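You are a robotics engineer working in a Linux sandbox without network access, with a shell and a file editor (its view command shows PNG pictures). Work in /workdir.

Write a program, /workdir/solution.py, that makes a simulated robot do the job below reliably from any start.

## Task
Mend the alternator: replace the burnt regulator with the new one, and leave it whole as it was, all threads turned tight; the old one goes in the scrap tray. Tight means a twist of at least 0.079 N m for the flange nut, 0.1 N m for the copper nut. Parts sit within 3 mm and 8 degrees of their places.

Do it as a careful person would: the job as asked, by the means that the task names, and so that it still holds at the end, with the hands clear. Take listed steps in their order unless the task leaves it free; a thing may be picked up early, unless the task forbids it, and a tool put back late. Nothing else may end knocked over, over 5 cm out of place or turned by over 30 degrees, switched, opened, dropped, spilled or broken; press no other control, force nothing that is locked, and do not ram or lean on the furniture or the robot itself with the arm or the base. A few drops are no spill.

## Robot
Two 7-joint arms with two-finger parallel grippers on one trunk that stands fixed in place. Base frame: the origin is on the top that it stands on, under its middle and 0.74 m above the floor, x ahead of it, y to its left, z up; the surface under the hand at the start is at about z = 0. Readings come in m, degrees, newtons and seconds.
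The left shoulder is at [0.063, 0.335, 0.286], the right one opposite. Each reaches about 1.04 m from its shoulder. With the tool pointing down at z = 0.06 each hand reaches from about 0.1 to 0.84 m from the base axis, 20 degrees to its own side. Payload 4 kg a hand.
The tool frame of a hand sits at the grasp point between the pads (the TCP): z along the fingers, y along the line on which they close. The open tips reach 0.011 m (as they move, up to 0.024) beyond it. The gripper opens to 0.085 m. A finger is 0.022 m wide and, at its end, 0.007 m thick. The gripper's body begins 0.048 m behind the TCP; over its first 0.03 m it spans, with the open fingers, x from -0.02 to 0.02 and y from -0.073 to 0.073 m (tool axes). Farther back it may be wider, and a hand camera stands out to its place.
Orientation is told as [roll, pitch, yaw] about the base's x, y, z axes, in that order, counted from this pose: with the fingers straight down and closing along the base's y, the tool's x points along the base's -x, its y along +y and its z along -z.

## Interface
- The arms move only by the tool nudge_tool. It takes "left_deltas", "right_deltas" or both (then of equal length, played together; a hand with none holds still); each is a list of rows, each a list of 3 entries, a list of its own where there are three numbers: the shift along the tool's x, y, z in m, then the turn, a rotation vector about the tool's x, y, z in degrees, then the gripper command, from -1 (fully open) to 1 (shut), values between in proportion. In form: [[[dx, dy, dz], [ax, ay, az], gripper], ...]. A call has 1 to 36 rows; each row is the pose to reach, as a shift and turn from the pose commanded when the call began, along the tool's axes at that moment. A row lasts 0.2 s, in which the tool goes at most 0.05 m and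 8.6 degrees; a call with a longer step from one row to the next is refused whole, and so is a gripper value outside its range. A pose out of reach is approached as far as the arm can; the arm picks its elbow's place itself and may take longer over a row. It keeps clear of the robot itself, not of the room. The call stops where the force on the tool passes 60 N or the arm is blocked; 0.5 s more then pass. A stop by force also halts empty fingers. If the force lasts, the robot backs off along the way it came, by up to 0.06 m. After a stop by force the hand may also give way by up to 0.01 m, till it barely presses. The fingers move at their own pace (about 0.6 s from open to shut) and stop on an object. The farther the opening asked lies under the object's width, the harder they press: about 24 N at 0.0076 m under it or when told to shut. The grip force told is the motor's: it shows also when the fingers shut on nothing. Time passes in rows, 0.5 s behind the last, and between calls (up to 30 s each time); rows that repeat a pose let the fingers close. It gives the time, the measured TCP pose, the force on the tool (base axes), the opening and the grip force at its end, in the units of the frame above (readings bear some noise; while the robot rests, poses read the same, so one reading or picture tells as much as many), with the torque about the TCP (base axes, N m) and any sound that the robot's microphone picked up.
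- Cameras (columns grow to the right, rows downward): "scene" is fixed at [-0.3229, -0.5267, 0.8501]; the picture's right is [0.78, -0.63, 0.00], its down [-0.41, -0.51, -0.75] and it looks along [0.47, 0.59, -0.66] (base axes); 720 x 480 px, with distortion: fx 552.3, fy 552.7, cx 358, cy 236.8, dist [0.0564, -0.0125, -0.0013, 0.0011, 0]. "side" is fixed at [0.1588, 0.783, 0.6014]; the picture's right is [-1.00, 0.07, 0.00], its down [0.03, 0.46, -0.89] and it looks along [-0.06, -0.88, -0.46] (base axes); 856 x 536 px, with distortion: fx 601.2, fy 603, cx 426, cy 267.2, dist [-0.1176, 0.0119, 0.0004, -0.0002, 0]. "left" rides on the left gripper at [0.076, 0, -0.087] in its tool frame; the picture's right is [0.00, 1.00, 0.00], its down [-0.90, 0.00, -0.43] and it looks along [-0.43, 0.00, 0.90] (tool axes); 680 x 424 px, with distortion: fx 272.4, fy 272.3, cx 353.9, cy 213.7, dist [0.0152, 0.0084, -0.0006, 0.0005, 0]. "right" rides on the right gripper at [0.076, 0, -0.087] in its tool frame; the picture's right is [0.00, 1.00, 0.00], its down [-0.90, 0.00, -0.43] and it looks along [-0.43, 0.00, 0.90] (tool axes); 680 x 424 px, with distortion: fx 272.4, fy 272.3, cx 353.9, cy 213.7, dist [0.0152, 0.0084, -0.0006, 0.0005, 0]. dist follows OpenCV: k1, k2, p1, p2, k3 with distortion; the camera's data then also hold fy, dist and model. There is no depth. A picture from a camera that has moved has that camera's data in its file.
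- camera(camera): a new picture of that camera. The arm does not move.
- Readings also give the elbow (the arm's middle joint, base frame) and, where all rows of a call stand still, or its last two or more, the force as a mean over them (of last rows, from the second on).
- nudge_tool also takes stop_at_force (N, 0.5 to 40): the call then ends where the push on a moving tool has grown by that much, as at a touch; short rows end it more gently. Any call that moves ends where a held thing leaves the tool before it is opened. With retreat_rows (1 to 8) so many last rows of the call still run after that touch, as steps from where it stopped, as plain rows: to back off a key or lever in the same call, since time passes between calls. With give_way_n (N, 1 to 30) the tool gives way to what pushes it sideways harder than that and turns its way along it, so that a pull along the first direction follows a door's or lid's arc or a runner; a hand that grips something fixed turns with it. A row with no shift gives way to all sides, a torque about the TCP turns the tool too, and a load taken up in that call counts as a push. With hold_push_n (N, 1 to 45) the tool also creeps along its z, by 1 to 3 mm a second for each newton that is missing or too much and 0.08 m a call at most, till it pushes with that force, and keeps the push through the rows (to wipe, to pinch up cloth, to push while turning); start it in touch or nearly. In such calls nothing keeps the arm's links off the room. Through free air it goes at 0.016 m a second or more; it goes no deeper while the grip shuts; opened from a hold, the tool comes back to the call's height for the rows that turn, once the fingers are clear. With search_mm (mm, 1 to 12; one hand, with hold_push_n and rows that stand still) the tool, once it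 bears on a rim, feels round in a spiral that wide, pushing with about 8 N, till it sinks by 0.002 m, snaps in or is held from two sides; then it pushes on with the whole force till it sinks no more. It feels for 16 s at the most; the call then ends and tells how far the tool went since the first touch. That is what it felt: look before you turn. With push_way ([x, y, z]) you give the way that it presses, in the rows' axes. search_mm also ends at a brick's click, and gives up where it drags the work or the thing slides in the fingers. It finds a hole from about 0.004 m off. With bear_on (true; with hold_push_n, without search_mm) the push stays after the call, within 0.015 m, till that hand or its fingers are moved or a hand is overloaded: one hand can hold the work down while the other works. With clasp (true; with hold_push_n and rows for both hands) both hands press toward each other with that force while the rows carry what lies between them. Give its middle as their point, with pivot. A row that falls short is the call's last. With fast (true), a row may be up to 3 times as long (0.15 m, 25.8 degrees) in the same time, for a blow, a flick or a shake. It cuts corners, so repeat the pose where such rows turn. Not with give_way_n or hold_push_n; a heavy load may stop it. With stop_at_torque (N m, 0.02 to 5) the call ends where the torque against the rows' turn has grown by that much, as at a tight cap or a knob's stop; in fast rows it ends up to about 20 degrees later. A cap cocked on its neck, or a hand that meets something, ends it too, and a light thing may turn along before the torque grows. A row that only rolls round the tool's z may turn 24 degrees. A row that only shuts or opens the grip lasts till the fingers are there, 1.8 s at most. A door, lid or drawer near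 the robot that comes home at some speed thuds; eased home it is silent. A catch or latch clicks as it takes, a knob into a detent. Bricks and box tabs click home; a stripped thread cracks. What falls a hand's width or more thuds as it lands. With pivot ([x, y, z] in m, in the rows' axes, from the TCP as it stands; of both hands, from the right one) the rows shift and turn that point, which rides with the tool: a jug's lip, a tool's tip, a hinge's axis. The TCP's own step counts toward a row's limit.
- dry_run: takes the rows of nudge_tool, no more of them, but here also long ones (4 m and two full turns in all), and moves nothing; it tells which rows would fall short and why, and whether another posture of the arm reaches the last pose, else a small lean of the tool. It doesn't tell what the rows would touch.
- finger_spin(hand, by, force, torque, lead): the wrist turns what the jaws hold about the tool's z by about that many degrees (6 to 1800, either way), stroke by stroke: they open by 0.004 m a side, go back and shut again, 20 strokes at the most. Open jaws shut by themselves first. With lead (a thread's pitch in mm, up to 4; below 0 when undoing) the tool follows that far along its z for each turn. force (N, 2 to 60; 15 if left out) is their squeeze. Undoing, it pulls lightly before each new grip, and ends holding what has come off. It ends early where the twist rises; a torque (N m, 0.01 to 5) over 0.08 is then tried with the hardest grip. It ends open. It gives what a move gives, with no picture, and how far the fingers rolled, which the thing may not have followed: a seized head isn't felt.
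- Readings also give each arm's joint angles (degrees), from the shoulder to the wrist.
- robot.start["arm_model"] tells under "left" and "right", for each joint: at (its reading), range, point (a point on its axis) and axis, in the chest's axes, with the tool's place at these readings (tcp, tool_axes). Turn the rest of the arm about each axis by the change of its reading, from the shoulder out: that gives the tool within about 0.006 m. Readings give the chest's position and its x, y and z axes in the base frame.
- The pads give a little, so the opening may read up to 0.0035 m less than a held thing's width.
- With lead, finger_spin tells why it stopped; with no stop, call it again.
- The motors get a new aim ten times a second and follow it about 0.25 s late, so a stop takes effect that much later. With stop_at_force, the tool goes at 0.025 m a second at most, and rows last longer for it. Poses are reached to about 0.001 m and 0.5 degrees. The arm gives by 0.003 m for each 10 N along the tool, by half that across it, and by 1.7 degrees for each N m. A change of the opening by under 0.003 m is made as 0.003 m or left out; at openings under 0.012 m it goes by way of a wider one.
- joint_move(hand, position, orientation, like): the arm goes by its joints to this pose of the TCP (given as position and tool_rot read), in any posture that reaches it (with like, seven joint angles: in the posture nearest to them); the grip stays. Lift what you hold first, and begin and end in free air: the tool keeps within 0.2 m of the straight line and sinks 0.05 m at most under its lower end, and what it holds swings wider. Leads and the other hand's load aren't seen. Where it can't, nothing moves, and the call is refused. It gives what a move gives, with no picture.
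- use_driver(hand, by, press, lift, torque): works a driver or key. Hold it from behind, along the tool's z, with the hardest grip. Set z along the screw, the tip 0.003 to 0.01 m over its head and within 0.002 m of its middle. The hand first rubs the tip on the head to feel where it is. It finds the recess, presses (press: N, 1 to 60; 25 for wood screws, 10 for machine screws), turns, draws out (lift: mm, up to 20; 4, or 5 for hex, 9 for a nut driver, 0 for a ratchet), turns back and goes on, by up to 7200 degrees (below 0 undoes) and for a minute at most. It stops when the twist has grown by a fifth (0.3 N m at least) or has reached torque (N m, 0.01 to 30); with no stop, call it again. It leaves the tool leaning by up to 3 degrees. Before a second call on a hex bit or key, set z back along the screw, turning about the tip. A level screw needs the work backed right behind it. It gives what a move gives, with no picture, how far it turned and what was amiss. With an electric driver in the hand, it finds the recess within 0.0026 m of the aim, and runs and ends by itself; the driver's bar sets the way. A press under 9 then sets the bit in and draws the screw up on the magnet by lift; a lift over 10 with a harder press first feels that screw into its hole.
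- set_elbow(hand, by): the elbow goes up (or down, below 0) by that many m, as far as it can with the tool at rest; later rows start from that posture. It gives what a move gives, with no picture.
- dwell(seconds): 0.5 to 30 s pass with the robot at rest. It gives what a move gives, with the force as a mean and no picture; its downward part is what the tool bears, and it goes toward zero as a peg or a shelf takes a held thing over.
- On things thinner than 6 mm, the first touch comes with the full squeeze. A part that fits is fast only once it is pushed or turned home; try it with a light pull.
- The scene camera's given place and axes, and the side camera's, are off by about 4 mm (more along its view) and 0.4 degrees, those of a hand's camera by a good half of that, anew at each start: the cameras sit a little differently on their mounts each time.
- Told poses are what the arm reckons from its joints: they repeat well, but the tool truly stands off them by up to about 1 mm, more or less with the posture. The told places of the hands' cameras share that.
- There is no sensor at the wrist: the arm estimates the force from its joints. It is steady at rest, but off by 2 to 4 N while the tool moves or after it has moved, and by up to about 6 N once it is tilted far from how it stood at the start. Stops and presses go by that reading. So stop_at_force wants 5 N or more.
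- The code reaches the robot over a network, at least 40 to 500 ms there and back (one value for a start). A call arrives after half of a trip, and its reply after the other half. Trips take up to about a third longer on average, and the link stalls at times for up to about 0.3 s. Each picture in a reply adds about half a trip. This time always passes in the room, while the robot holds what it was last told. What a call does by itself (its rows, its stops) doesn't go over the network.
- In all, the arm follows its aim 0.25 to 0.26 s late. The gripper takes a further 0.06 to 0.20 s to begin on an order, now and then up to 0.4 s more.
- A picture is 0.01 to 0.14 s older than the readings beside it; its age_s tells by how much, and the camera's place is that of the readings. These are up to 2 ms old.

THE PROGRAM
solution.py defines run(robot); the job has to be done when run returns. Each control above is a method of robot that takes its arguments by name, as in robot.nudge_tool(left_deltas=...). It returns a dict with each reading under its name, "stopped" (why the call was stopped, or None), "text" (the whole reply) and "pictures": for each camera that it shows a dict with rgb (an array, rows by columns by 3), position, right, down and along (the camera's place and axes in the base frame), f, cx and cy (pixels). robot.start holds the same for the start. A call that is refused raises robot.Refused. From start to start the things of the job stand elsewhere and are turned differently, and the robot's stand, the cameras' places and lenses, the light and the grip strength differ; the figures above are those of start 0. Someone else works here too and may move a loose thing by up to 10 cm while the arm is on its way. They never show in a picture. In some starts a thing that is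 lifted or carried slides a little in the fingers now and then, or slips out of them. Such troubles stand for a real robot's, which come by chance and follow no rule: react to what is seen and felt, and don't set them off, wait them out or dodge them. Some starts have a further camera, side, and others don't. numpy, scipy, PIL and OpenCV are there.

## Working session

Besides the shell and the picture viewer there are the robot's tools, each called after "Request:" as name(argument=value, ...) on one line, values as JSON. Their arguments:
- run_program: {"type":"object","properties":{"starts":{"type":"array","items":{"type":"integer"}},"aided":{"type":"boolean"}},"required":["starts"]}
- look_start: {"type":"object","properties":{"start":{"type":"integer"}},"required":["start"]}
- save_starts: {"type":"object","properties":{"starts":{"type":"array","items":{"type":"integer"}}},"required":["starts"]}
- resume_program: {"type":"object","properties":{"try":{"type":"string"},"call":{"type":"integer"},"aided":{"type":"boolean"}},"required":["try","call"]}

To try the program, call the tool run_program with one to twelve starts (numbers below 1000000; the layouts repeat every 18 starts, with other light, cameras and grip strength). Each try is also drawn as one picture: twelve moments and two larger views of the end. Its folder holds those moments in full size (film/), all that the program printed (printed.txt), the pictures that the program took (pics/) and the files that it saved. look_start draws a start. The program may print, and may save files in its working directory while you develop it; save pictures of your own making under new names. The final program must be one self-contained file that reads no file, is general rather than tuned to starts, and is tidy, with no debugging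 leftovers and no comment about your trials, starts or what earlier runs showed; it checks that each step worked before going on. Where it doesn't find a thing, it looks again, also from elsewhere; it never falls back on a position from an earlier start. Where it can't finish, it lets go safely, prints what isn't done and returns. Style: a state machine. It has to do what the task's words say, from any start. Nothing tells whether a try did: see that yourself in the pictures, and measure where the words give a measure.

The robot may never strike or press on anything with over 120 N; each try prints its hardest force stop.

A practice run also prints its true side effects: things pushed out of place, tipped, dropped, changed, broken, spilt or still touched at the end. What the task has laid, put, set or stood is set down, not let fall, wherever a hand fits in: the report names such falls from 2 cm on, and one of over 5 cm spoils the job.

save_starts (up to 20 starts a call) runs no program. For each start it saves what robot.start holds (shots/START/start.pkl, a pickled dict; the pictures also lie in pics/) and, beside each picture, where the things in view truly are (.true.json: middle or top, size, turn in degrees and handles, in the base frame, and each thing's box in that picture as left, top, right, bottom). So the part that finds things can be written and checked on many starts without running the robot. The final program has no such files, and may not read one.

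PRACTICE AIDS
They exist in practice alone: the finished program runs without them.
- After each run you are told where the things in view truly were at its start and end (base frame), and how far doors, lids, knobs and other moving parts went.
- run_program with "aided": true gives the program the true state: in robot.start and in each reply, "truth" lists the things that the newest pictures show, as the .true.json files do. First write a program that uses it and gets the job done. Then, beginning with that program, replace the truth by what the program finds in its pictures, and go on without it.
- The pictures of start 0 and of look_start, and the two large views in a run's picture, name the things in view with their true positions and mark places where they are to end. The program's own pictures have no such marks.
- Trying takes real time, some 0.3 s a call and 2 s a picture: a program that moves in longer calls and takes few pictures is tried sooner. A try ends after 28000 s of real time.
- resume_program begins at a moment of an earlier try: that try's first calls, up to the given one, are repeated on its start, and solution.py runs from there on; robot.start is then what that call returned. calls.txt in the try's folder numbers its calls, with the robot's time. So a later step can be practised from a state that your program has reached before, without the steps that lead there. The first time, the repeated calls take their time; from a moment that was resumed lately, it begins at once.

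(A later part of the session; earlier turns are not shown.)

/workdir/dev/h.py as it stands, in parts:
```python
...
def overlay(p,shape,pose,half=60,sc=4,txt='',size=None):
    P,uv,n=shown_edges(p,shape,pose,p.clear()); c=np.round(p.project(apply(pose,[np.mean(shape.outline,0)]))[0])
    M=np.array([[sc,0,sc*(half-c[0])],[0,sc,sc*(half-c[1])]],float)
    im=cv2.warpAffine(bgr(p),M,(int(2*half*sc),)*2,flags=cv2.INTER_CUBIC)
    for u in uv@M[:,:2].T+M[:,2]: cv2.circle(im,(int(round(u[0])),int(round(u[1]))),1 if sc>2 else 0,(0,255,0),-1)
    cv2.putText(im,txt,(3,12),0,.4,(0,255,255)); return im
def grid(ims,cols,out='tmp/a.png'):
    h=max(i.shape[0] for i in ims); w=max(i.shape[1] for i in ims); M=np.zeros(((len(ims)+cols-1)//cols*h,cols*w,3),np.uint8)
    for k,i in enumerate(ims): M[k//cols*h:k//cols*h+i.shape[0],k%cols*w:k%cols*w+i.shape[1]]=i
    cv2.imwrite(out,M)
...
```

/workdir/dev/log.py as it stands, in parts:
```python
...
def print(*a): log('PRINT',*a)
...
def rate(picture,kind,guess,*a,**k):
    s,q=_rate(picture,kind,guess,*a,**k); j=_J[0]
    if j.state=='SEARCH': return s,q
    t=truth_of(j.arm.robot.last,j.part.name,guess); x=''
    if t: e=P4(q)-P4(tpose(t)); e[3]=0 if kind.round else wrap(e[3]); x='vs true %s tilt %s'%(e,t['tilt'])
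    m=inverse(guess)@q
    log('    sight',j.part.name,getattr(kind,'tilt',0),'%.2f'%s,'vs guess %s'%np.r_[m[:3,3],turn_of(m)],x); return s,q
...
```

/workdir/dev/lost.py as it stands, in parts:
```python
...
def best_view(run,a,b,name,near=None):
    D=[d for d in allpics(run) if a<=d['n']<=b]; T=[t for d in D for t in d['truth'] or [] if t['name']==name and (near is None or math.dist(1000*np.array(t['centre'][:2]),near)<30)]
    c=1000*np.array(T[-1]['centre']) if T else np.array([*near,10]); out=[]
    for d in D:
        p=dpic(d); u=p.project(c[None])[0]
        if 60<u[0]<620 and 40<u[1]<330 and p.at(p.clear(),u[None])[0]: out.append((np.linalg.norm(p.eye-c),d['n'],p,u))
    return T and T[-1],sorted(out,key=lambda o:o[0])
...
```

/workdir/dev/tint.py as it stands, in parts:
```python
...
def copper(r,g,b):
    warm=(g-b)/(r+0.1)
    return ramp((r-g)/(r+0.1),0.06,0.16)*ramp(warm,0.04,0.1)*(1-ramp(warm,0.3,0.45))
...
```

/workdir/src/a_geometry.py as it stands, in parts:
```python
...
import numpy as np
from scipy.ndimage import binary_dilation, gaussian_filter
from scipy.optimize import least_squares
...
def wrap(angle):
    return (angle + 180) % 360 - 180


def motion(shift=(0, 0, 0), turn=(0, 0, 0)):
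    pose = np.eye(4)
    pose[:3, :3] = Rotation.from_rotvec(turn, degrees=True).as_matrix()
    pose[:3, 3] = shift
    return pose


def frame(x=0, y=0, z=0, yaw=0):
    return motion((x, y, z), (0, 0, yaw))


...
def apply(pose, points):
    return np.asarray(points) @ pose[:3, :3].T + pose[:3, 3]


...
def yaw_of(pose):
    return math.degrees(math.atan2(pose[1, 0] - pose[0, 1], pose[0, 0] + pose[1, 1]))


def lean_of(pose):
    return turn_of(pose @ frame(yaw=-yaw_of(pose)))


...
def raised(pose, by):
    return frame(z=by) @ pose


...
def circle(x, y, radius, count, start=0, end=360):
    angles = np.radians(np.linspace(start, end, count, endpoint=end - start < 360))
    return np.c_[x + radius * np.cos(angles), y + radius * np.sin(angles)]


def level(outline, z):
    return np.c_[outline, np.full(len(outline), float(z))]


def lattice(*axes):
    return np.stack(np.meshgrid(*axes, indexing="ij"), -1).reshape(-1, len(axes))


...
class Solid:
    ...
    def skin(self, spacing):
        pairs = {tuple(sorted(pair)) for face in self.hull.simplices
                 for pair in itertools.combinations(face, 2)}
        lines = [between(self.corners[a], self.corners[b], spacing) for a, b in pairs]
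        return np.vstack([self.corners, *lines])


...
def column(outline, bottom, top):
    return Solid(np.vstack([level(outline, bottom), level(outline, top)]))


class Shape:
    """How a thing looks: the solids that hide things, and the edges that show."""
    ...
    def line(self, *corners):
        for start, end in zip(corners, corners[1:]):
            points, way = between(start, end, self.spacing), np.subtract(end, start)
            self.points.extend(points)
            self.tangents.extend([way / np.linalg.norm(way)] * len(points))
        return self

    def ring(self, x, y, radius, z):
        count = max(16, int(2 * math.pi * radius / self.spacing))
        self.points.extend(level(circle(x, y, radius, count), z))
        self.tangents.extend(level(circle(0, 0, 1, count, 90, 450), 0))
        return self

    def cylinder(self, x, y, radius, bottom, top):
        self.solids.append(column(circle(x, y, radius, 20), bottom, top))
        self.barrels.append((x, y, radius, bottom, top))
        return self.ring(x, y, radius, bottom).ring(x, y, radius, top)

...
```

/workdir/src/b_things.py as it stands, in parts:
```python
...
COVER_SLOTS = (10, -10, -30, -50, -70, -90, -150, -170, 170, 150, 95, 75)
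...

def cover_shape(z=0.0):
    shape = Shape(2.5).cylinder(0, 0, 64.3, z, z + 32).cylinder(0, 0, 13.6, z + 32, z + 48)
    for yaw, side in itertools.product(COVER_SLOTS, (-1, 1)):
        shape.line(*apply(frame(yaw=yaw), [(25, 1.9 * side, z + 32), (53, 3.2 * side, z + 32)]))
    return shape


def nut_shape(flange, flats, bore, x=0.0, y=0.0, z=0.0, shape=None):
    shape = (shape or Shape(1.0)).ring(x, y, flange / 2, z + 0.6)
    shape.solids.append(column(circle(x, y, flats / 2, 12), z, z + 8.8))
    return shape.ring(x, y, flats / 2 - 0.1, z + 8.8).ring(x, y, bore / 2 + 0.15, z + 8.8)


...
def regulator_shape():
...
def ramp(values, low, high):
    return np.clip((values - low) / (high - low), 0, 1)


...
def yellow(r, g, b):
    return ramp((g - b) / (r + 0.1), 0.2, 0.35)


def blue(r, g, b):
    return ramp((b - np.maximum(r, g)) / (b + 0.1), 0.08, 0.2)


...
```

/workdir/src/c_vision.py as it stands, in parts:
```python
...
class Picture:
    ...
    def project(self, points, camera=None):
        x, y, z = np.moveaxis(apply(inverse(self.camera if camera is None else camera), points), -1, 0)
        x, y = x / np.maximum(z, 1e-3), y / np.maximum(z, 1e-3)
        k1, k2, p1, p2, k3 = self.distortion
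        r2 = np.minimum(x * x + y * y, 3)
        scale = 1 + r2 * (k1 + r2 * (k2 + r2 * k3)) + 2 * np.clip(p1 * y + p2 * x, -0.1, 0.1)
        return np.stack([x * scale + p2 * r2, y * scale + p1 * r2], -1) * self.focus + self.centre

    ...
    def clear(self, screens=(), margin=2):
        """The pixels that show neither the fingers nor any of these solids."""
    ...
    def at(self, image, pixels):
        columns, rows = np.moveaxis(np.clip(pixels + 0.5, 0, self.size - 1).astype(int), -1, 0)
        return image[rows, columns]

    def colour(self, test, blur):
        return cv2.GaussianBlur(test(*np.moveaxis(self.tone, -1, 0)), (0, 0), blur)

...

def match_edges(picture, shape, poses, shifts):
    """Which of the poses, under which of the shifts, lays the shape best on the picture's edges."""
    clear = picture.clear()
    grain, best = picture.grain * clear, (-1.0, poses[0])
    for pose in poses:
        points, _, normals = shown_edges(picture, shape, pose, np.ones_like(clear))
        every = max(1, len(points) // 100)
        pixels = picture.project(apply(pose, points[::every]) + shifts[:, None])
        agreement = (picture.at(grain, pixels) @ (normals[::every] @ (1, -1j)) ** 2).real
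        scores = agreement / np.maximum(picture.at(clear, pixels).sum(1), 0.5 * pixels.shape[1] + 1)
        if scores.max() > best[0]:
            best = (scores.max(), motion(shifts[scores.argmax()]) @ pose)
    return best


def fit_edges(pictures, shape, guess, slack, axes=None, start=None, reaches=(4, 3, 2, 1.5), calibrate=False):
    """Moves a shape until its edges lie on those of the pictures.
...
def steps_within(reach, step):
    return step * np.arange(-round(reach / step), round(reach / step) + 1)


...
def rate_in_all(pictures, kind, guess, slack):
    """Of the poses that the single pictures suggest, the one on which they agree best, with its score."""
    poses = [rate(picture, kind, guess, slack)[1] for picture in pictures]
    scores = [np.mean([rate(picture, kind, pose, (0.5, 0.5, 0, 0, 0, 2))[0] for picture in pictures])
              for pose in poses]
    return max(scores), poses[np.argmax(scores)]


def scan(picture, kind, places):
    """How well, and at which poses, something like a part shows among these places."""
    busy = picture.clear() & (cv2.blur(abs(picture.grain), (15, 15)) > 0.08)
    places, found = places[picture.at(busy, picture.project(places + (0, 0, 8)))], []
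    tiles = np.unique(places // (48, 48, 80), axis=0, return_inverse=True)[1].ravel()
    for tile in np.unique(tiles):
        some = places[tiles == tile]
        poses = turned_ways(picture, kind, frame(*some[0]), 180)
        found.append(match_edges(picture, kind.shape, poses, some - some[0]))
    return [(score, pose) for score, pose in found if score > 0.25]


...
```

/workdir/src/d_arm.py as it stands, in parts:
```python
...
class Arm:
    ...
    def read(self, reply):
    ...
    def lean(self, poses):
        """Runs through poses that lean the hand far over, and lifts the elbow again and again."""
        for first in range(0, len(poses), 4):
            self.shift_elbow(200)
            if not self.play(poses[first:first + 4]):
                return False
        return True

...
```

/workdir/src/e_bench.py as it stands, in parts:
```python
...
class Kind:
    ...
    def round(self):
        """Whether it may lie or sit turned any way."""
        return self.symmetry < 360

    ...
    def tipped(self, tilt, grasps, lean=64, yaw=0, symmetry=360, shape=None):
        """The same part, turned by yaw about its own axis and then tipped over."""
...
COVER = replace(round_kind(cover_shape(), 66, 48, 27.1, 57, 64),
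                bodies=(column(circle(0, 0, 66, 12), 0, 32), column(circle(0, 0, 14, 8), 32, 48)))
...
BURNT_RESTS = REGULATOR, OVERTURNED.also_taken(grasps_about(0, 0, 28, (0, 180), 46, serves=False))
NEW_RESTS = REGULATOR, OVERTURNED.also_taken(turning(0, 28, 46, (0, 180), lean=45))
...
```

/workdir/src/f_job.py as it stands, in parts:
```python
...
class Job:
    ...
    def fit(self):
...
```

View /workdir/tmp/a.png

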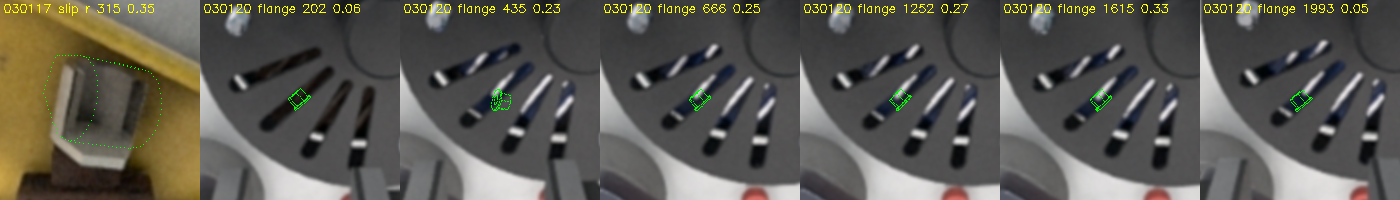

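```bash
cd /workdir; python3 - <<'E'
import sys; sys.path.insert(0,'dev'); from ed import sub
sub('src/a_geometry.py',
 ("from scipy.ndimage import binary_dilation, gaussian_filter","from scipy.ndimage import binary_dilation, distance_transform_edt, gaussian_filter, map_coordinates"))
sub('src/b_things.py',
 (("def cover_shape","def nut_shape"),'''def with_slots(shape, z):
    for yaw, side in itertools.product(COVER_SLOTS, (-1, 1)):
        shape.line(*apply(frame(yaw=yaw), [(25, 1.9 * side, z), (53, 3.2 * side, z)]))
    return shape


def cover_shape(z=0.0):
    shape = Shape(2.5).cylinder(0, 0, 64.3, z, z + 32).cylinder(0, 0, 13.6, z + 32, z + 48)
    return with_slots(shape, z + 32)


def hollow_cover_shape():
    shape = Shape(2.5).cylinder(0, 0, 13.6, 32, 48).ring(0, 0, 64.3, 0).ring(0, 0, 64.3, 32).ring(0, 0, 62, 0)
    outer, inner = (circle(0, 0, radius, 21, 0, 359) for radius in (64.3, 62))
    shape.barrels.append((0, 0, 64.3, 0, 32))
    shape.solids.append(column(outer, 30, 32))
    shape.solids.extend(column([*outer[k:k + 2], *inner[k:k + 2]], 0, 32) for k in range(20))
    return with_slots(shape, 30)


'''),
 ("def blue(r, g, b):",'''def copper(r, g, b):
    return ramp((r - g) / (r + 0.1), 0.06, 0.16) * ramp((g - b) / (r + 0.1), 0.04, 0.1) * (1 - yellow(r, g, b))


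def grey(r, g, b):
    return (1 - ramp(np.ptp([r, g, b], axis=0) / (g + 0.1), 0.15, 0.35)) * ramp(g, 0.2, 0.35)


def blue(r, g, b):'''))
E
cat > dev/lean.py <<'E'
__name__='x'; exec(open('/workdir/dev/lost.py').read())
CU=COVER.tipped(180,[],shape=hollow_cover_shape())
REST={'alternator cover':(COVER,CU),'burnt regulator':BURNT_RESTS,'new regulator':NEW_RESTS}
COL={'alternator cover':dark,'burnt regulator':dark,'new regulator':blue}
SP={'alternator cover':np.vstack([level(circle(0,0,63,20),z) for z in(1,31)]),'new regulator':np.vstack([s.skin(12) for s in regulator_shape().solids[:4]])}
SP['burnt regulator']=SP['new regulator']
def fit_outline(pictures,spots,colour,guess):
    strays=[distance_transform_edt((p.colour(colour,2)<0.4)&p.clear()) for p in pictures]
    def misses(values,start):
        points=apply(start@motion(values[:3],values[3:]),spots)
        away=[map_coordinates(stray,p.project(points).T[::-1],order=1,mode='nearest') for p,stray in zip(pictures,strays)]
        return np.r_[np.concatenate(away),0.1*values]
    fits=[(least_squares(misses,np.zeros(6),args=(start,),max_nfev=25),start) for start in (guess@frame(z=5,yaw=y) for y in range(0,360,30))]
    fits.sort(key=lambda f:f[0].cost)
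    return [(f.cost,s@motion(f.x[:3],f.x[3:])) for f,s in fits]
CASES=[("032_start123",274,378,'alternator cover'),("032_start126",254,347,'alternator cover'),("032_start129",502,619,'alternator cover'),("032_start128",659,690,'alternator cover'),("032_start130",379,549,'burnt regulator'),("032_start130",561,699,'new regulator'),("032_start125",550,735,'burnt regulator'),("032_start125",770,800,'new regulator')]
if sys.argv[0].endswith('lean.py'):
  ims=[]
  for run,a,b,name in CASES:
    t,V=best_view('runs/'+run,a,b,name); P=[]
    for r,n,p,u in V:
        if r<260 and len(P)<3 and all(abs(wrap(yaw_of(p.hand)-yaw_of(q.hand)))>50 for q in P): P.append(p); p.arm=P[0].arm
    c=1000*np.array(t['centre']); guess=frame(c[0]+6,c[1]-5,0); print(run,name,c,t['tilt'],len(P)); res=[]
    for k in REST[name]:
        t0=time.time(); F=fit_outline(P,apply(k.shape.pose,SP[name]),COL[name],guess); t1=time.time()
        cost,q=F[0]; s,q2=rate_in_all(P,k,q,(1.5,1.5,1.5,4,4,60 if 'cover' in name else 4)); 
        q3,_=fit_edges(P,k.shape,q2,(3,3,3,6,6,6)); s3=np.mean([rate(p,k,q3,(0.5,0.5,0,0,0,2))[0] for p in P])
        print('  ',k.tilt,'costs',np.round([f[0] for f in F[:6]]),'lean %.0f z %.0f'%(np.linalg.norm(lean_of(q)),q[2,3]),'-> %.2f, joint %.2f lean %.0f z %.0f'%(s,s3,np.linalg.norm(lean_of(q3)),q3[2,3]),'flat %.2f'%rate_in_all(P,k,guess,(2.5,2.5,0,0,0,60))[0],'t %.1f %.1f'%(t1-t0,time.time()-t1)); res.append((s3,k,q3))
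    s,k,q=max(res,key=lambda r:r[0]); h=130 if 'cover' in name else 90
    ims+=[overlay(p,k.shape,q,half=h,sc=150/h,txt='%s %.2f'%(k.tilt,s)) for p in (P*2)[:2]]
  grid(ims,4)
E
time python3 dev/lean.py
```

```text
032_start123 alternator cover [357. -55.  39.] 14 3
   0.0 costs [1. 1. 1. 1. 2. 2.] lean 4 z 6 -> 0.83, joint 0.96 lean 8 z 10 flat 0.66 t 0.3 5.9
   180 costs [1. 1. 1. 1. 1. 1.] lean 10 z -1 -> 0.51, joint 0.54 lean 7 z -1 flat 0.47 t 0.3 9.0
032_start126 alternator cover [302. 413.  24.] 180 1
   0.0 costs [0. 0. 0. 0. 0. 0.] lean 1 z 5 -> 0.52, joint 0.62 lean 5 z 13 flat 0.71 t 0.1 2.2
   180 costs [0. 0. 0. 0. 0. 0.] lean 2 z 3 -> 1.58, joint 1.63 lean 1 z -0 flat 1.61 t 0.2 3.3
032_start129 alternator cover [209. -71.  38.] 180 3
   0.0 costs [0. 0. 0. 0. 0. 0.] lean 0 z 5 -> 0.77, joint 0.76 lean 7 z 2 flat 0.99 t 0.2 6.3
   180 costs [0. 0. 0. 0. 0. 0.] lean 0 z 5 -> 1.20, joint 1.28 lean 4 z 11 flat 1.03 t 0.3 9.8
032_start128 alternator cover [ 285. -127.   28.] 4 3
   0.0 costs [0. 0. 0. 0. 0. 0.] lean 1 z 2 -> 1.47, joint 1.29 lean 4 z 3 flat 1.09 t 0.3 6.8
   180 costs [2. 2. 2. 2. 2. 2.] lean 1 z -11 -> 0.63, joint 0.67 lean 6 z -10 flat 0.55 t 0.3 10.1
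032_start130 burnt regulator [256.   9.  18.] 16 3
   0.0 costs [ 3. 22. 24. 28. 31. 32.] lean 11 z 2 -> 1.24, joint 1.26 lean 15 z 6 flat 0.73 t 0.5 3.7
   180 costs [ 5.  8. 29. 29. 31. 32.] lean 10 z -9 -> 0.70, joint 0.70 lean 10 z -10 flat 0.58 t 0.5 3.5
032_start130 new regulator [ 106. -115.   25.] 42 3
   0.0 costs [61. 64. 67. 67. 78. 88.] lean 84 z 7 -> 0.47, joint 0.52 lean 85 z 5 flat 0.60 t 0.5 4.6
   180 costs [ 62.  70.  80.  82. 100. 102.] lean 80 z 9 -> 0.45, joint 0.43 lean 82 z 10 flat 0.50 t 0.5 4.5
032_start125 burnt regulator [ 142. -106.   12.] 0 3
   0.0 costs [ 3.  5.  6. 10. 11. 13.] lean 2 z -9 -> 0.81, joint 0.85 lean 8 z -6 flat 1.19 t 0.4 3.8
   180 costs [  5.   8.  10.  14.  14. 271.] lean 16 z -16 -> 0.42, joint 0.41 lean 15 z -18 flat 0.76 t 0.4 3.6
032_start125 new regulator [  16. -160.   12.] 180 2
   0.0 costs [ 95. 142. 258. 345. 421. 453.] lean 34 z 8 -> 0.45, joint 0.38 lean 33 z 6 flat 0.28 t 0.3 2.9
   180 costs [ 84.  91. 147. 270. 365. 398.] lean 7 z 2 -> 1.01, joint 1.10 lean 0 z 1 flat 0.96 t 0.3 2.8
real	1m33.278s
user	2m40.275s
sys	0m0.248s
```

View /workdir/tmp/a.png

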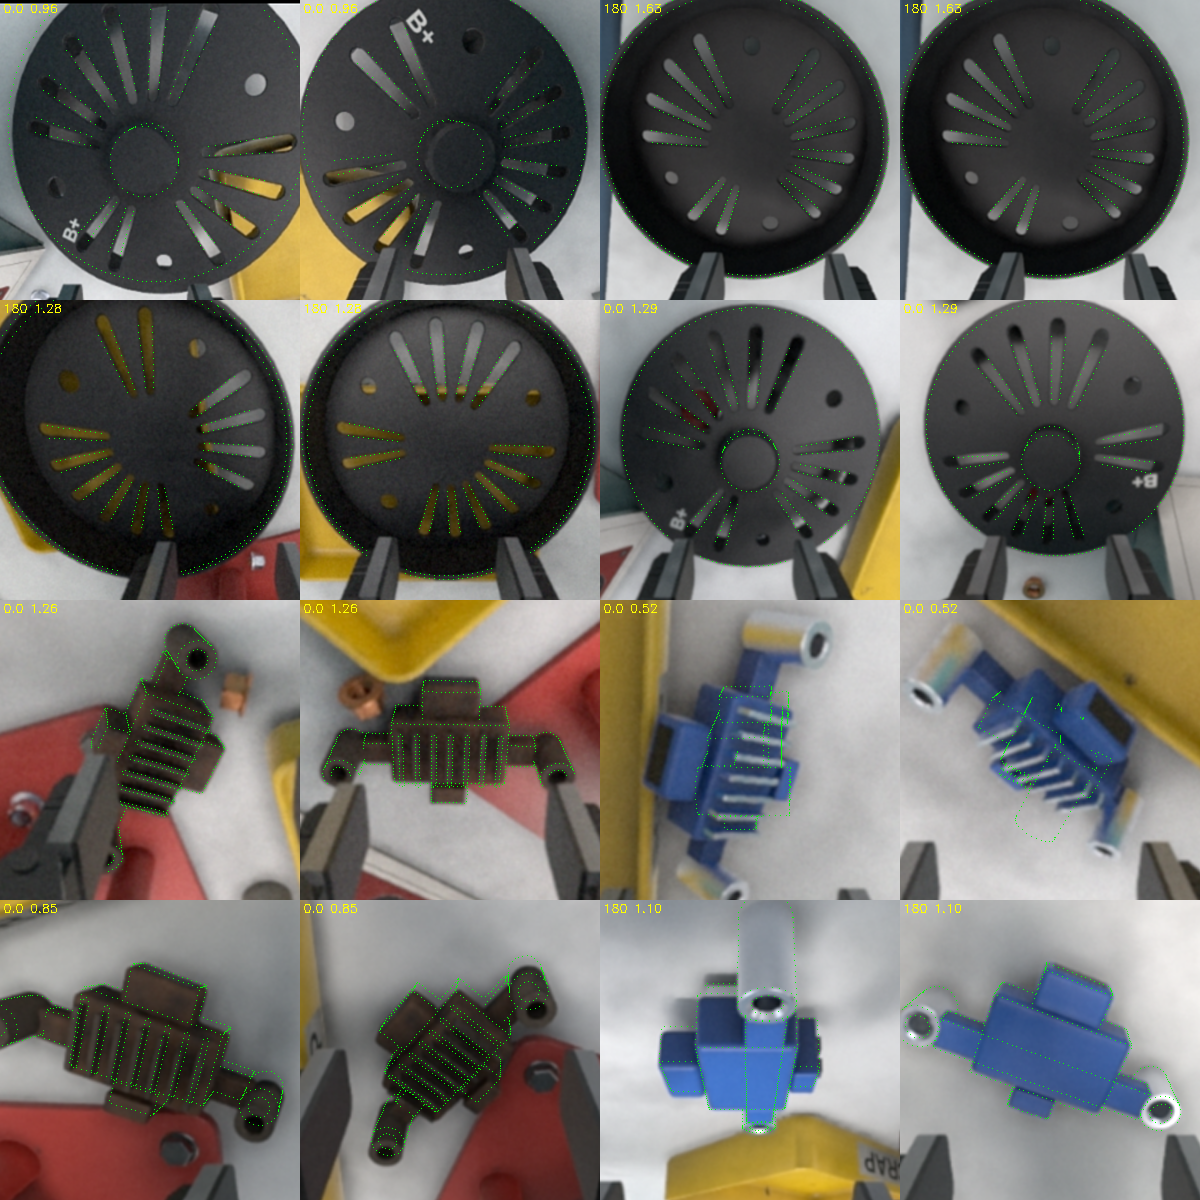

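```bash
cd /workdir; python3 - <<'E'
s=open('dev/lean.py').read()
i=s.index("SP['burnt regulator']="); j=s.index("CASES=")
s=s[:i]+'''SP['burnt regulator']=np.vstack([s.corners for s in regulator_shape().solids])
WAYS=circle(0,0,1,32).T
def extent(p,colour,point):
    clear=p.clear(); count,labels=cv2.connectedComponents(((p.colour(colour,1.5)>0.5)&clear).astype(np.uint8))
    near=p.at(labels,p.project(point+lattice(*[range(-12,13,4)]*3))); 
    pixels=np.argwhere(labels==1+np.bincount(near,minlength=count+1)[1:].argmax())[:,::-1]
    ends=pixels[(pixels@WAYS).argmax(0)]
    return (pixels@WAYS).max(0),p.at(p.clear(margin=5),ends)
def fit_outline(pictures,spots,colour,guess):
    ex=[extent(p,colour,guess[:3,3]+(0,0,15)) for p in pictures]
    def misses(values,start):
        points=apply(start@motion(values[:3],values[3:]),spots)
        return np.concatenate([((p.project(points)@WAYS).max(0)-reach)[free] for p,(reach,free) in zip(pictures,ex)]+[0.02*values])
    fits=[(least_squares(misses,np.zeros(6),args=(start,),loss='soft_l1',max_nfev=40),start) for start in (guess@frame(z=5,yaw=y) for y in range(0,360,30))]
    fits.sort(key=lambda f:f[0].cost)
    return [(f.cost,s@motion(f.x[:3],f.x[3:])) for f,s in fits]
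'''+s[j:]
open('dev/lean.py','w').write(s)
E
time python3 dev/lean.py
```

```text
032_start123 alternator cover [357. -55.  39.] 14 3
   0.0 costs [237. 237. 237. 237. 238. 238.] lean 17 z 22 -> 1.50, joint 1.52 lean 14 z 17 flat 0.66 t 0.4 9.4
   180 costs [237. 237. 237. 237. 238. 238.] lean 17 z 6 -> 0.75, joint 0.75 lean 17 z 4 flat 0.47 t 0.4 10.2
032_start126 alternator cover [302. 413.  24.] 180 1
   0.0 costs [2. 2. 2. 2. 2. 2.] lean 10 z 29 -> 0.46, joint 0.46 lean 10 z 26 flat 0.71 t 0.1 3.7
   180 costs [2. 2. 2. 2. 2. 2.] lean 9 z 13 -> 0.96, joint 0.98 lean 14 z 10 flat 1.61 t 0.1 3.5
032_start129 alternator cover [209. -71.  38.] 180 3
   0.0 costs [276. 276. 276. 276. 276. 276.] lean 1 z 36 -> 0.95, joint 0.81 lean 1 z 29 flat 0.99 t 0.4 11.1
   180 costs [276. 276. 276. 276. 277. 277.] lean 1 z 20 -> 1.64, joint 1.46 lean 3 z 13 flat 1.03 t 0.4 11.3
032_start128 alternator cover [ 285. -127.   28.] 4 3
   0.0 costs [800. 800. 800. 800. 801. 801.] lean 18 z 21 -> 0.64, joint 0.70 lean 19 z 19 flat 1.09 t 0.4 7.2
   180 costs [800. 800. 800. 800. 801. 801.] lean 18 z 6 -> 0.63, joint 0.67 lean 19 z 1 flat 0.55 t 0.4 11.7
032_start130 burnt regulator [256.   9.  18.] 16 3
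   0.0 costs [1456. 1456. 1457. 1468. 1469. 1469.] lean 24 z -6 -> 0.67, joint 0.69 lean 25 z -4 flat 0.73 t 0.4 3.7
   180 costs [1464. 1473. 1473. 1473. 1473. 1473.] lean 43 z 2 -> 0.51, joint 0.52 lean 43 z 2 flat 0.58 t 0.4 3.4
032_start130 new regulator [ 106. -115.   25.] 42 3
   0.0 costs [360. 360. 360. 365. 372. 372.] lean 34 z 12 -> 1.11, joint 1.13 lean 38 z 10 flat 0.60 t 0.5 4.4
   180 costs [296. 296. 296. 296. 297. 297.] lean 28 z 7 -> 0.68, joint 0.64 lean 33 z 7 flat 0.50 t 0.5 4.1
032_start125 burnt regulator [ 142. -106.   12.] 0 3
   0.0 costs [1006. 1015. 1015. 1016. 1017. 1017.] lean 104 z 21 -> 0.38, joint 0.37 lean 104 z 23 flat 1.19 t 0.5 3.8
   180 costs [1001. 1025. 1025. 1028. 1028. 1029.] lean 65 z 7 -> 0.41, joint 0.44 lean 71 z 8 flat 0.76 t 0.5 3.7
032_start125 new regulator [  16. -160.   12.] 180 2
   0.0 costs [113. 113. 113. 114. 114. 114.] lean 9 z 14 -> 0.52, joint 0.51 lean 8 z 12 flat 0.28 t 0.3 2.9
   180 costs [48. 48. 48. 49. 49. 49.] lean 2 z 3 -> 1.04, joint 1.06 lean 2 z 2 flat 0.96 t 0.3 2.8
real	1m47.889s
user	3m9.604s
sys	0m0.268s
```

View /workdir/tmp/a.png

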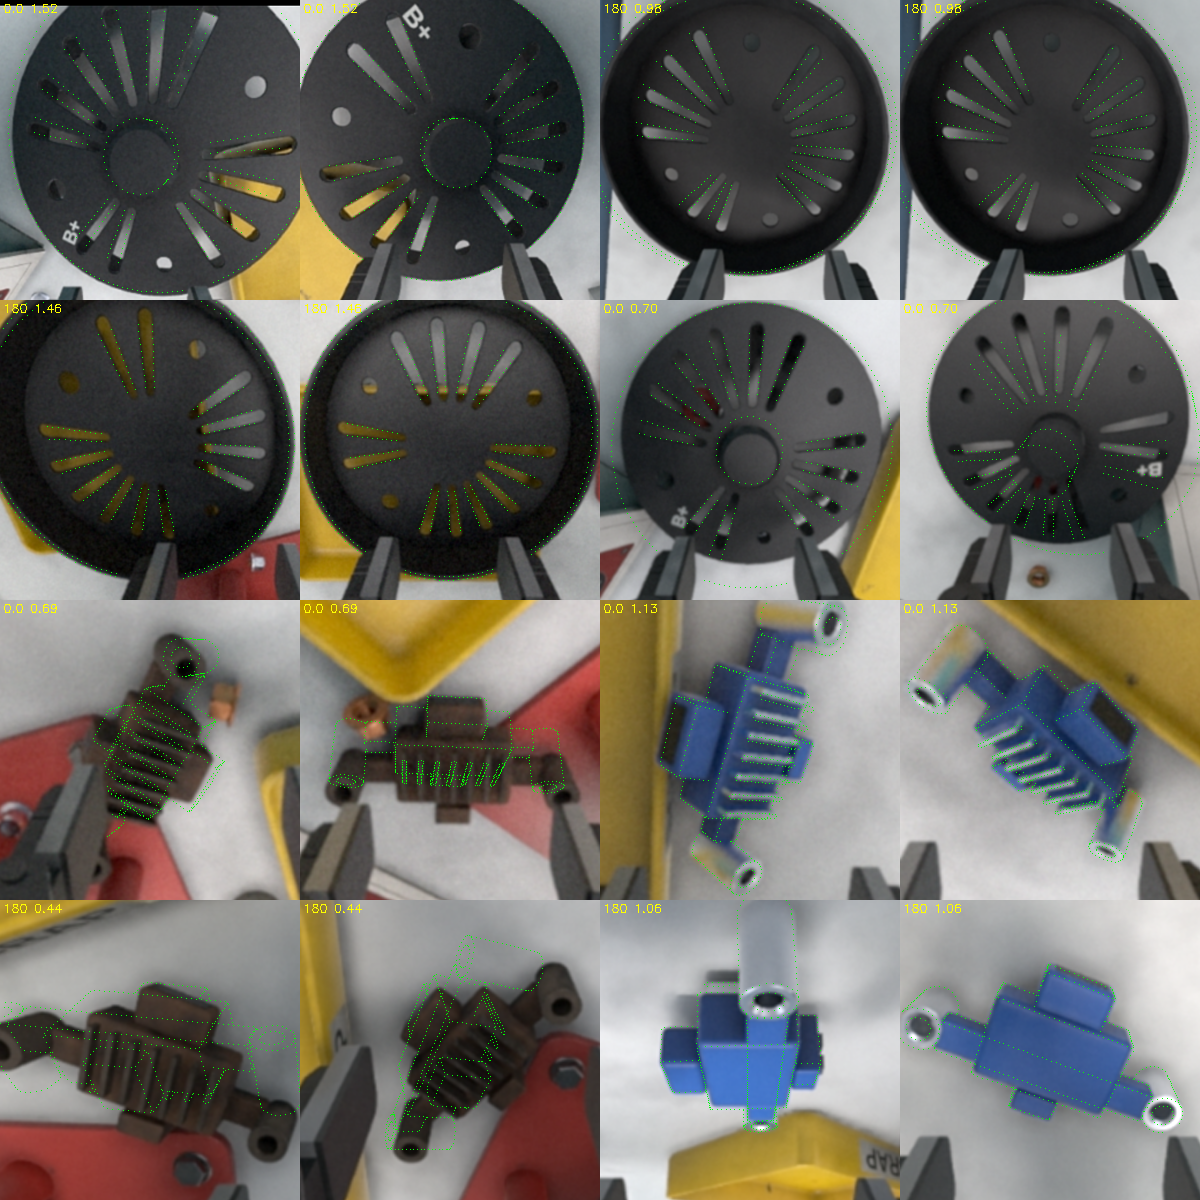

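```bash
cd /workdir; cat > tmp/m.py <<'E'
exec(open('/workdir/dev/lean.py').read())
def black(r,g,b): return (1-ramp(np.maximum(r,b),0.3,0.42))*(1-ramp((r-g)/(r+0.1),0.25,0.35))
ims=[]
for run,a,b,name in [CASES[k] for k in (0,3,4,6,5)]:
    t,V=best_view('runs/'+run,a,b,name); P=[]
    for r,n,p,u in V:
        if r<260 and len(P)<3 and all(abs(wrap(yaw_of(p.hand)-yaw_of(q.hand)))>50 for q in P):
            P.append(p); im=bgr(p)
            for col,c in (((dark,(0,0,255)),(black,(0,255,0))) if 'new' not in name else ((blue,(0,255,0)),)):
                m=((p.colour(col,1.5)>0.5)&p.clear()).astype(np.uint8); cv2.drawContours(im,cv2.findContours(m,cv2.RETR_LIST,cv2.CHAIN_APPROX_NONE)[0],-1,c)
            ims.append(im[:330,130:570])
grid([cv2.resize(i,(330,248),interpolation=cv2.INTER_AREA) for i in ims],3)
E
python3 tmp/m.py
```

```text
(no output)
```

View /workdir/tmp/a.png

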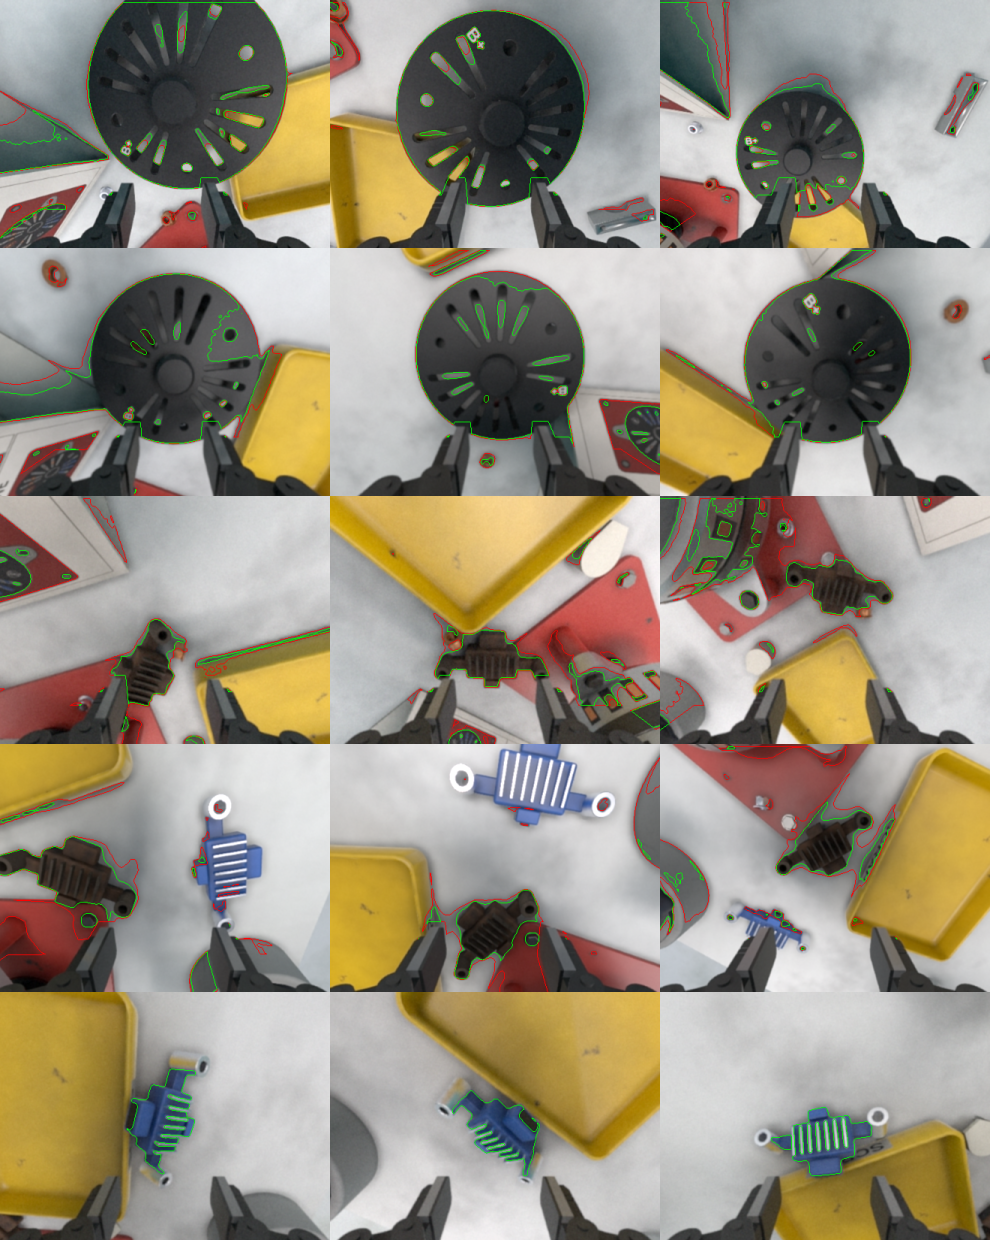

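```bash
cd /workdir; python3 - <<'E'
import sys; sys.path.insert(0,'dev'); from ed import sub
sub('src/a_geometry.py',
 ("from scipy.ndimage import binary_dilation, distance_transform_edt, gaussian_filter, map_coordinates","from scipy.ndimage import binary_dilation, gaussian_filter"))
sub('src/c_vision.py',
 ("def match_edges(picture, shape, poses, shifts):","def match_edges(picture, shape, poses, shifts, blur=0.0):"),
 ("grain, best = picture.grain * clear, (-1.0, poses[0])","grain, best = gaussian_filter(picture.grain * clear, blur), (-1.0, poses[0])"),
 ("def scan(picture",'''def rate_leaning(pictures, kind, guess):
    """Score and pose of a big part that lies about the guess and may lean on something."""
    outline, shifts = kind.shape.outline, lattice(*[steps_within(15, 3)] * 2, (0, 12, 24))
    fits = []
    for picture in pictures:
        matches = []
        for lean in LEANS:
            poses = [motion(turn=lean) @ frame(yaw=yaw) for yaw in range(0, 360, 10)]
            poses = [frame(*guess[:2, 3] - apply(pose, outline.mean(0))[:2], -apply(pose, outline)[:, 2].min())
                     @ raised(pose, guess[2, 3]) for pose in poses]
            matches.append(match_edges(picture, kind.shape, poses, shifts, blur=BLUR))
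        for _, pose in sorted(matches, key=lambda match: -match[0])[:4]:
            fits.append(fit_edges(pictures, kind.shape, pose, (9, 9, 9, 12, 12, 12), reaches=(7, 5, 4, 3, 2, 1.5)))
    pose, _ = max(fits, key=lambda fit: fit[1])
    if DEBUG: print(np.round([f[1] for f in fits],2))
    return rate_in_all(pictures, kind, pose, (0.5, 0.5, 0.5, 1, 1, 1))


LEANS = [lean for lean in level(lattice(*[range(-45, 46, 15)] * 2), 0) if np.linalg.norm(lean) < 50]
def scan(picture'''))
s=open('dev/lean.py').read()
i=s.index("SP={"); j=s.index("CASES=")
s=s[:i]+"BLUR=float(sys.argv[1]) if sys.argv[1:] else 2; DEBUG=1\n"+s[j:]
i=s.index("        t0=time.time()"); j=s.index("    s,k,q=max")
s=s[:i]+"        t0=time.time(); s3,q3=rate_leaning(P,k,guess); print('  ',k.tilt,'%.2f lean %.0f z %.0f t %.0f'%(s3,np.linalg.norm(lean_of(q3)),q3[2,3],time.time()-t0),flush=True); res.append((s3,k,q3))\n"+s[j:]
s=s.replace("in CASES:","in [CASES[k] for k in (0,2,3,4,5,6)]:")
open('dev/lean.py','w').write(s)
E
export OMP_NUM_THREADS=1 OPENBLAS_NUM_THREADS=1; time python3 dev/lean.py 2
```

```text
032_start123 alternator cover [357. -55.  39.] 14 3
[0.42 0.28 0.42 0.36 0.43 0.37 0.68 0.43 0.43 0.44 0.43 0.41]
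   0.0 1.56 lean 14 z 16 t 15
[0.32 0.37 0.29 0.33 0.32 0.37 0.34 0.32 0.37 0.37 0.31 0.3 ]
   180 0.75 lean 17 z 5 t 25
032_start129 alternator cover [209. -71.  38.] 180 3
[0.4  0.4  0.41 0.4  0.37 0.45 0.41 0.4  0.41 0.44 0.43 0.44]
   0.0 0.82 lean 13 z 15 t 15
[0.42 0.51 0.39 0.39 0.38 0.41 0.4  0.45 0.43 0.55 0.52 0.43]
   180 1.50 lean 3 z 14 t 26
032_start128 alternator cover [ 285. -127.   28.] 4 3
[0.31 0.26 0.33 0.25 0.32 0.32 0.22 0.17 0.34 0.34 0.3  0.24]
   0.0 0.87 lean 10 z 9 t 14
[0.23 0.27 0.21 0.27 0.24 0.26 0.17 0.23 0.25 0.22 0.2  0.21]
   180 0.60 lean 20 z 5 t 25
032_start130 burnt regulator [256.   9.  18.] 16 3
[0.66 0.33 0.39 0.32 0.33 0.23 0.28 0.28 0.66 0.66 0.67 0.45]
   0.0 1.32 lean 15 z 7 t 20
[0.31 0.3  0.3  0.29 0.33 0.34 0.22 0.27 0.26 0.29 0.41 0.31]
   180 0.61 lean 4 z 1 t 19
032_start130 new regulator [ 106. -115.   25.] 42 3
[0.52 0.51 0.49 0.36 0.51 0.43 0.52 0.34 0.52 0.35 0.51 0.31]
   0.0 1.14 lean 41 z 9 t 20
[0.26 0.25 0.34 0.25 0.25 0.31 0.3  0.18 0.27 0.27 0.35 0.24]
   180 0.57 lean 51 z 14 t 20
032_start125 burnt regulator [ 142. -106.   12.] 0 3
[0.5  0.24 0.48 0.19 0.53 0.5  0.34 0.53 0.49 0.41 0.37 0.5 ]
   0.0 1.34 lean 2 z 1 t 20
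[0.22 0.21 0.2  0.22 0.25 0.18 0.25 0.22 0.25 0.27 0.35 0.21]
   180 0.71 lean 7 z 1 t 19
real	4m2.012s
user	4m1.728s
sys	0m0.204s
```

```bash
cd /workdir; python3 - <<'E'
import sys; sys.path.insert(0,'dev'); from ed import sub
sub('src/c_vision.py',
 (("def rate_leaning","def scan(picture"),'''def resting(shape, turn, guess):
    """The pose, so turned, at which the shape's middle is over the guess and its lowest point on its level."""
    points = apply(turn, shape.outline)
    return frame(*(guess[:3, 3] - (*points.mean(0)[:2], points[:, 2].min()))) @ turn


def rate_leaning(pictures, kind, guess):
    """Score and pose of a big part that lies about the guess and may lean on something."""
    shape, shifts = kind.shape, lattice(*[steps_within(15, 3)] * 2, (0, 12, 24))
    leans = [lean for lean in level(lattice(*[steps_within(45, 15)] * 2), 0) if np.linalg.norm(lean) < 50]
    ways = [[resting(shape, motion(turn=lean) @ frame(yaw=yaw), guess)
             for yaw in np.arange(0, 360, math.degrees(7 / shape.radius))] for lean in leans]
    fits = []
    for picture in pictures:
        matches = [match_edges(picture, shape, poses, shifts, blur=BLUR) for poses in ways]
        for _, pose in sorted(matches, key=lambda match: -match[0])[:4]:
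            fits.append(fit_edges(pictures, shape, pose, (9, 9, 9, 12, 12, 12), reaches=(7, 5, 4, 3, 2, 1.5)))
    if DEBUG: print(np.round([f[1] for f in fits],2))
    _, pose = rate_in_all(pictures, kind, max(fits, key=lambda fit: fit[1])[0], (1, 1, 1, 2, 2, 60))
    pose, _ = fit_edges(pictures, shape, pose, (9, 9, 9, 12, 12, 12), reaches=(5, 4, 3, 2, 1.5))
    return rate_in_all(pictures, kind, pose, (0.3, 0.3, 0.3, 0.3, 0.3, 0.3))


'''))
s=open('dev/lean.py').read()
s=s.replace("for k in REST[name]:","for k in REST[name][int(t['tilt']>100):][:1]:").replace("(0,2,3,4,5,6)","(0,2,3,4,5,6,7)")
open('dev/lean.py','w').write(s)
E
export OMP_NUM_THREADS=1 OPENBLAS_NUM_THREADS=1; python3 dev/lean.py 3.5 > tmp/o1 & python3 dev/lean.py 2 > tmp/o2; wait; grep -v ^032 tmp/o2; echo; grep -v ^032 tmp/o1
```

```text
[0.61 0.27 0.34 0.44 0.61 0.53 0.68 0.49 0.53 0.54 0.44 0.68]
   0.0 1.55 lean 14 z 17 t 28
[0.48 0.54 0.42 0.46 0.49 0.56 0.55 0.43 0.48 0.51 0.44 0.47]
   180 1.45 lean 4 z 14 t 46
[0.32 0.3  0.34 0.3  0.39 0.32 0.22 0.23 0.44 0.37 0.38 0.26]
   0.0 1.29 lean 3 z 3 t 26
[0.66 0.28 0.67 0.45 0.33 0.26 0.29 0.29 0.66 0.39 0.66 0.66]
   0.0 1.29 lean 15 z 6 t 26
[0.52 0.52 0.43 0.38 0.52 0.51 0.38 0.29 0.52 0.56 0.34 0.5 ]
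   0.0 1.12 lean 41 z 9 t 26
[0.49 0.48 0.25 0.24 0.53 0.49 0.34 0.5  0.49 0.4  0.49 0.49]
   0.0 1.36 lean 2 z 1 t 24
[0.21 0.29 0.23 0.19 0.58 0.41 0.49 0.43]
   180 1.10 lean 1 z 1 t 15

[0.45 0.53 0.3  0.34 0.68 0.32 0.65 0.49 0.54 0.68 0.49 0.68]
   0.0 1.55 lean 14 z 17 t 28
[0.56 0.54 0.46 0.55 0.49 0.56 0.55 0.47 0.56 0.51 0.44 0.47]
   180 1.45 lean 4 z 14 t 48
[0.44 0.34 0.3  0.4  0.44 0.32 0.18 0.23 0.44 0.37 0.27 0.28]
   0.0 1.30 lean 3 z 3 t 28
[0.28 0.41 0.66 0.67 0.33 0.27 0.27 0.32 0.66 0.39 0.66 0.34]
   0.0 1.29 lean 15 z 6 t 25
[0.52 0.43 0.49 0.38 0.52 0.51 0.38 0.29 0.52 0.56 0.5  0.34]
   0.0 1.12 lean 41 z 9 t 25
[0.49 0.25 0.48 0.19 0.49 0.49 0.34 0.32 0.49 0.4  0.32 0.49]
   0.0 1.23 lean 2 z 4 t 24
[0.21 0.29 0.2  0.23 0.58 0.41 0.49 0.43]
   180 1.10 lean 1 z 1 t 16
```

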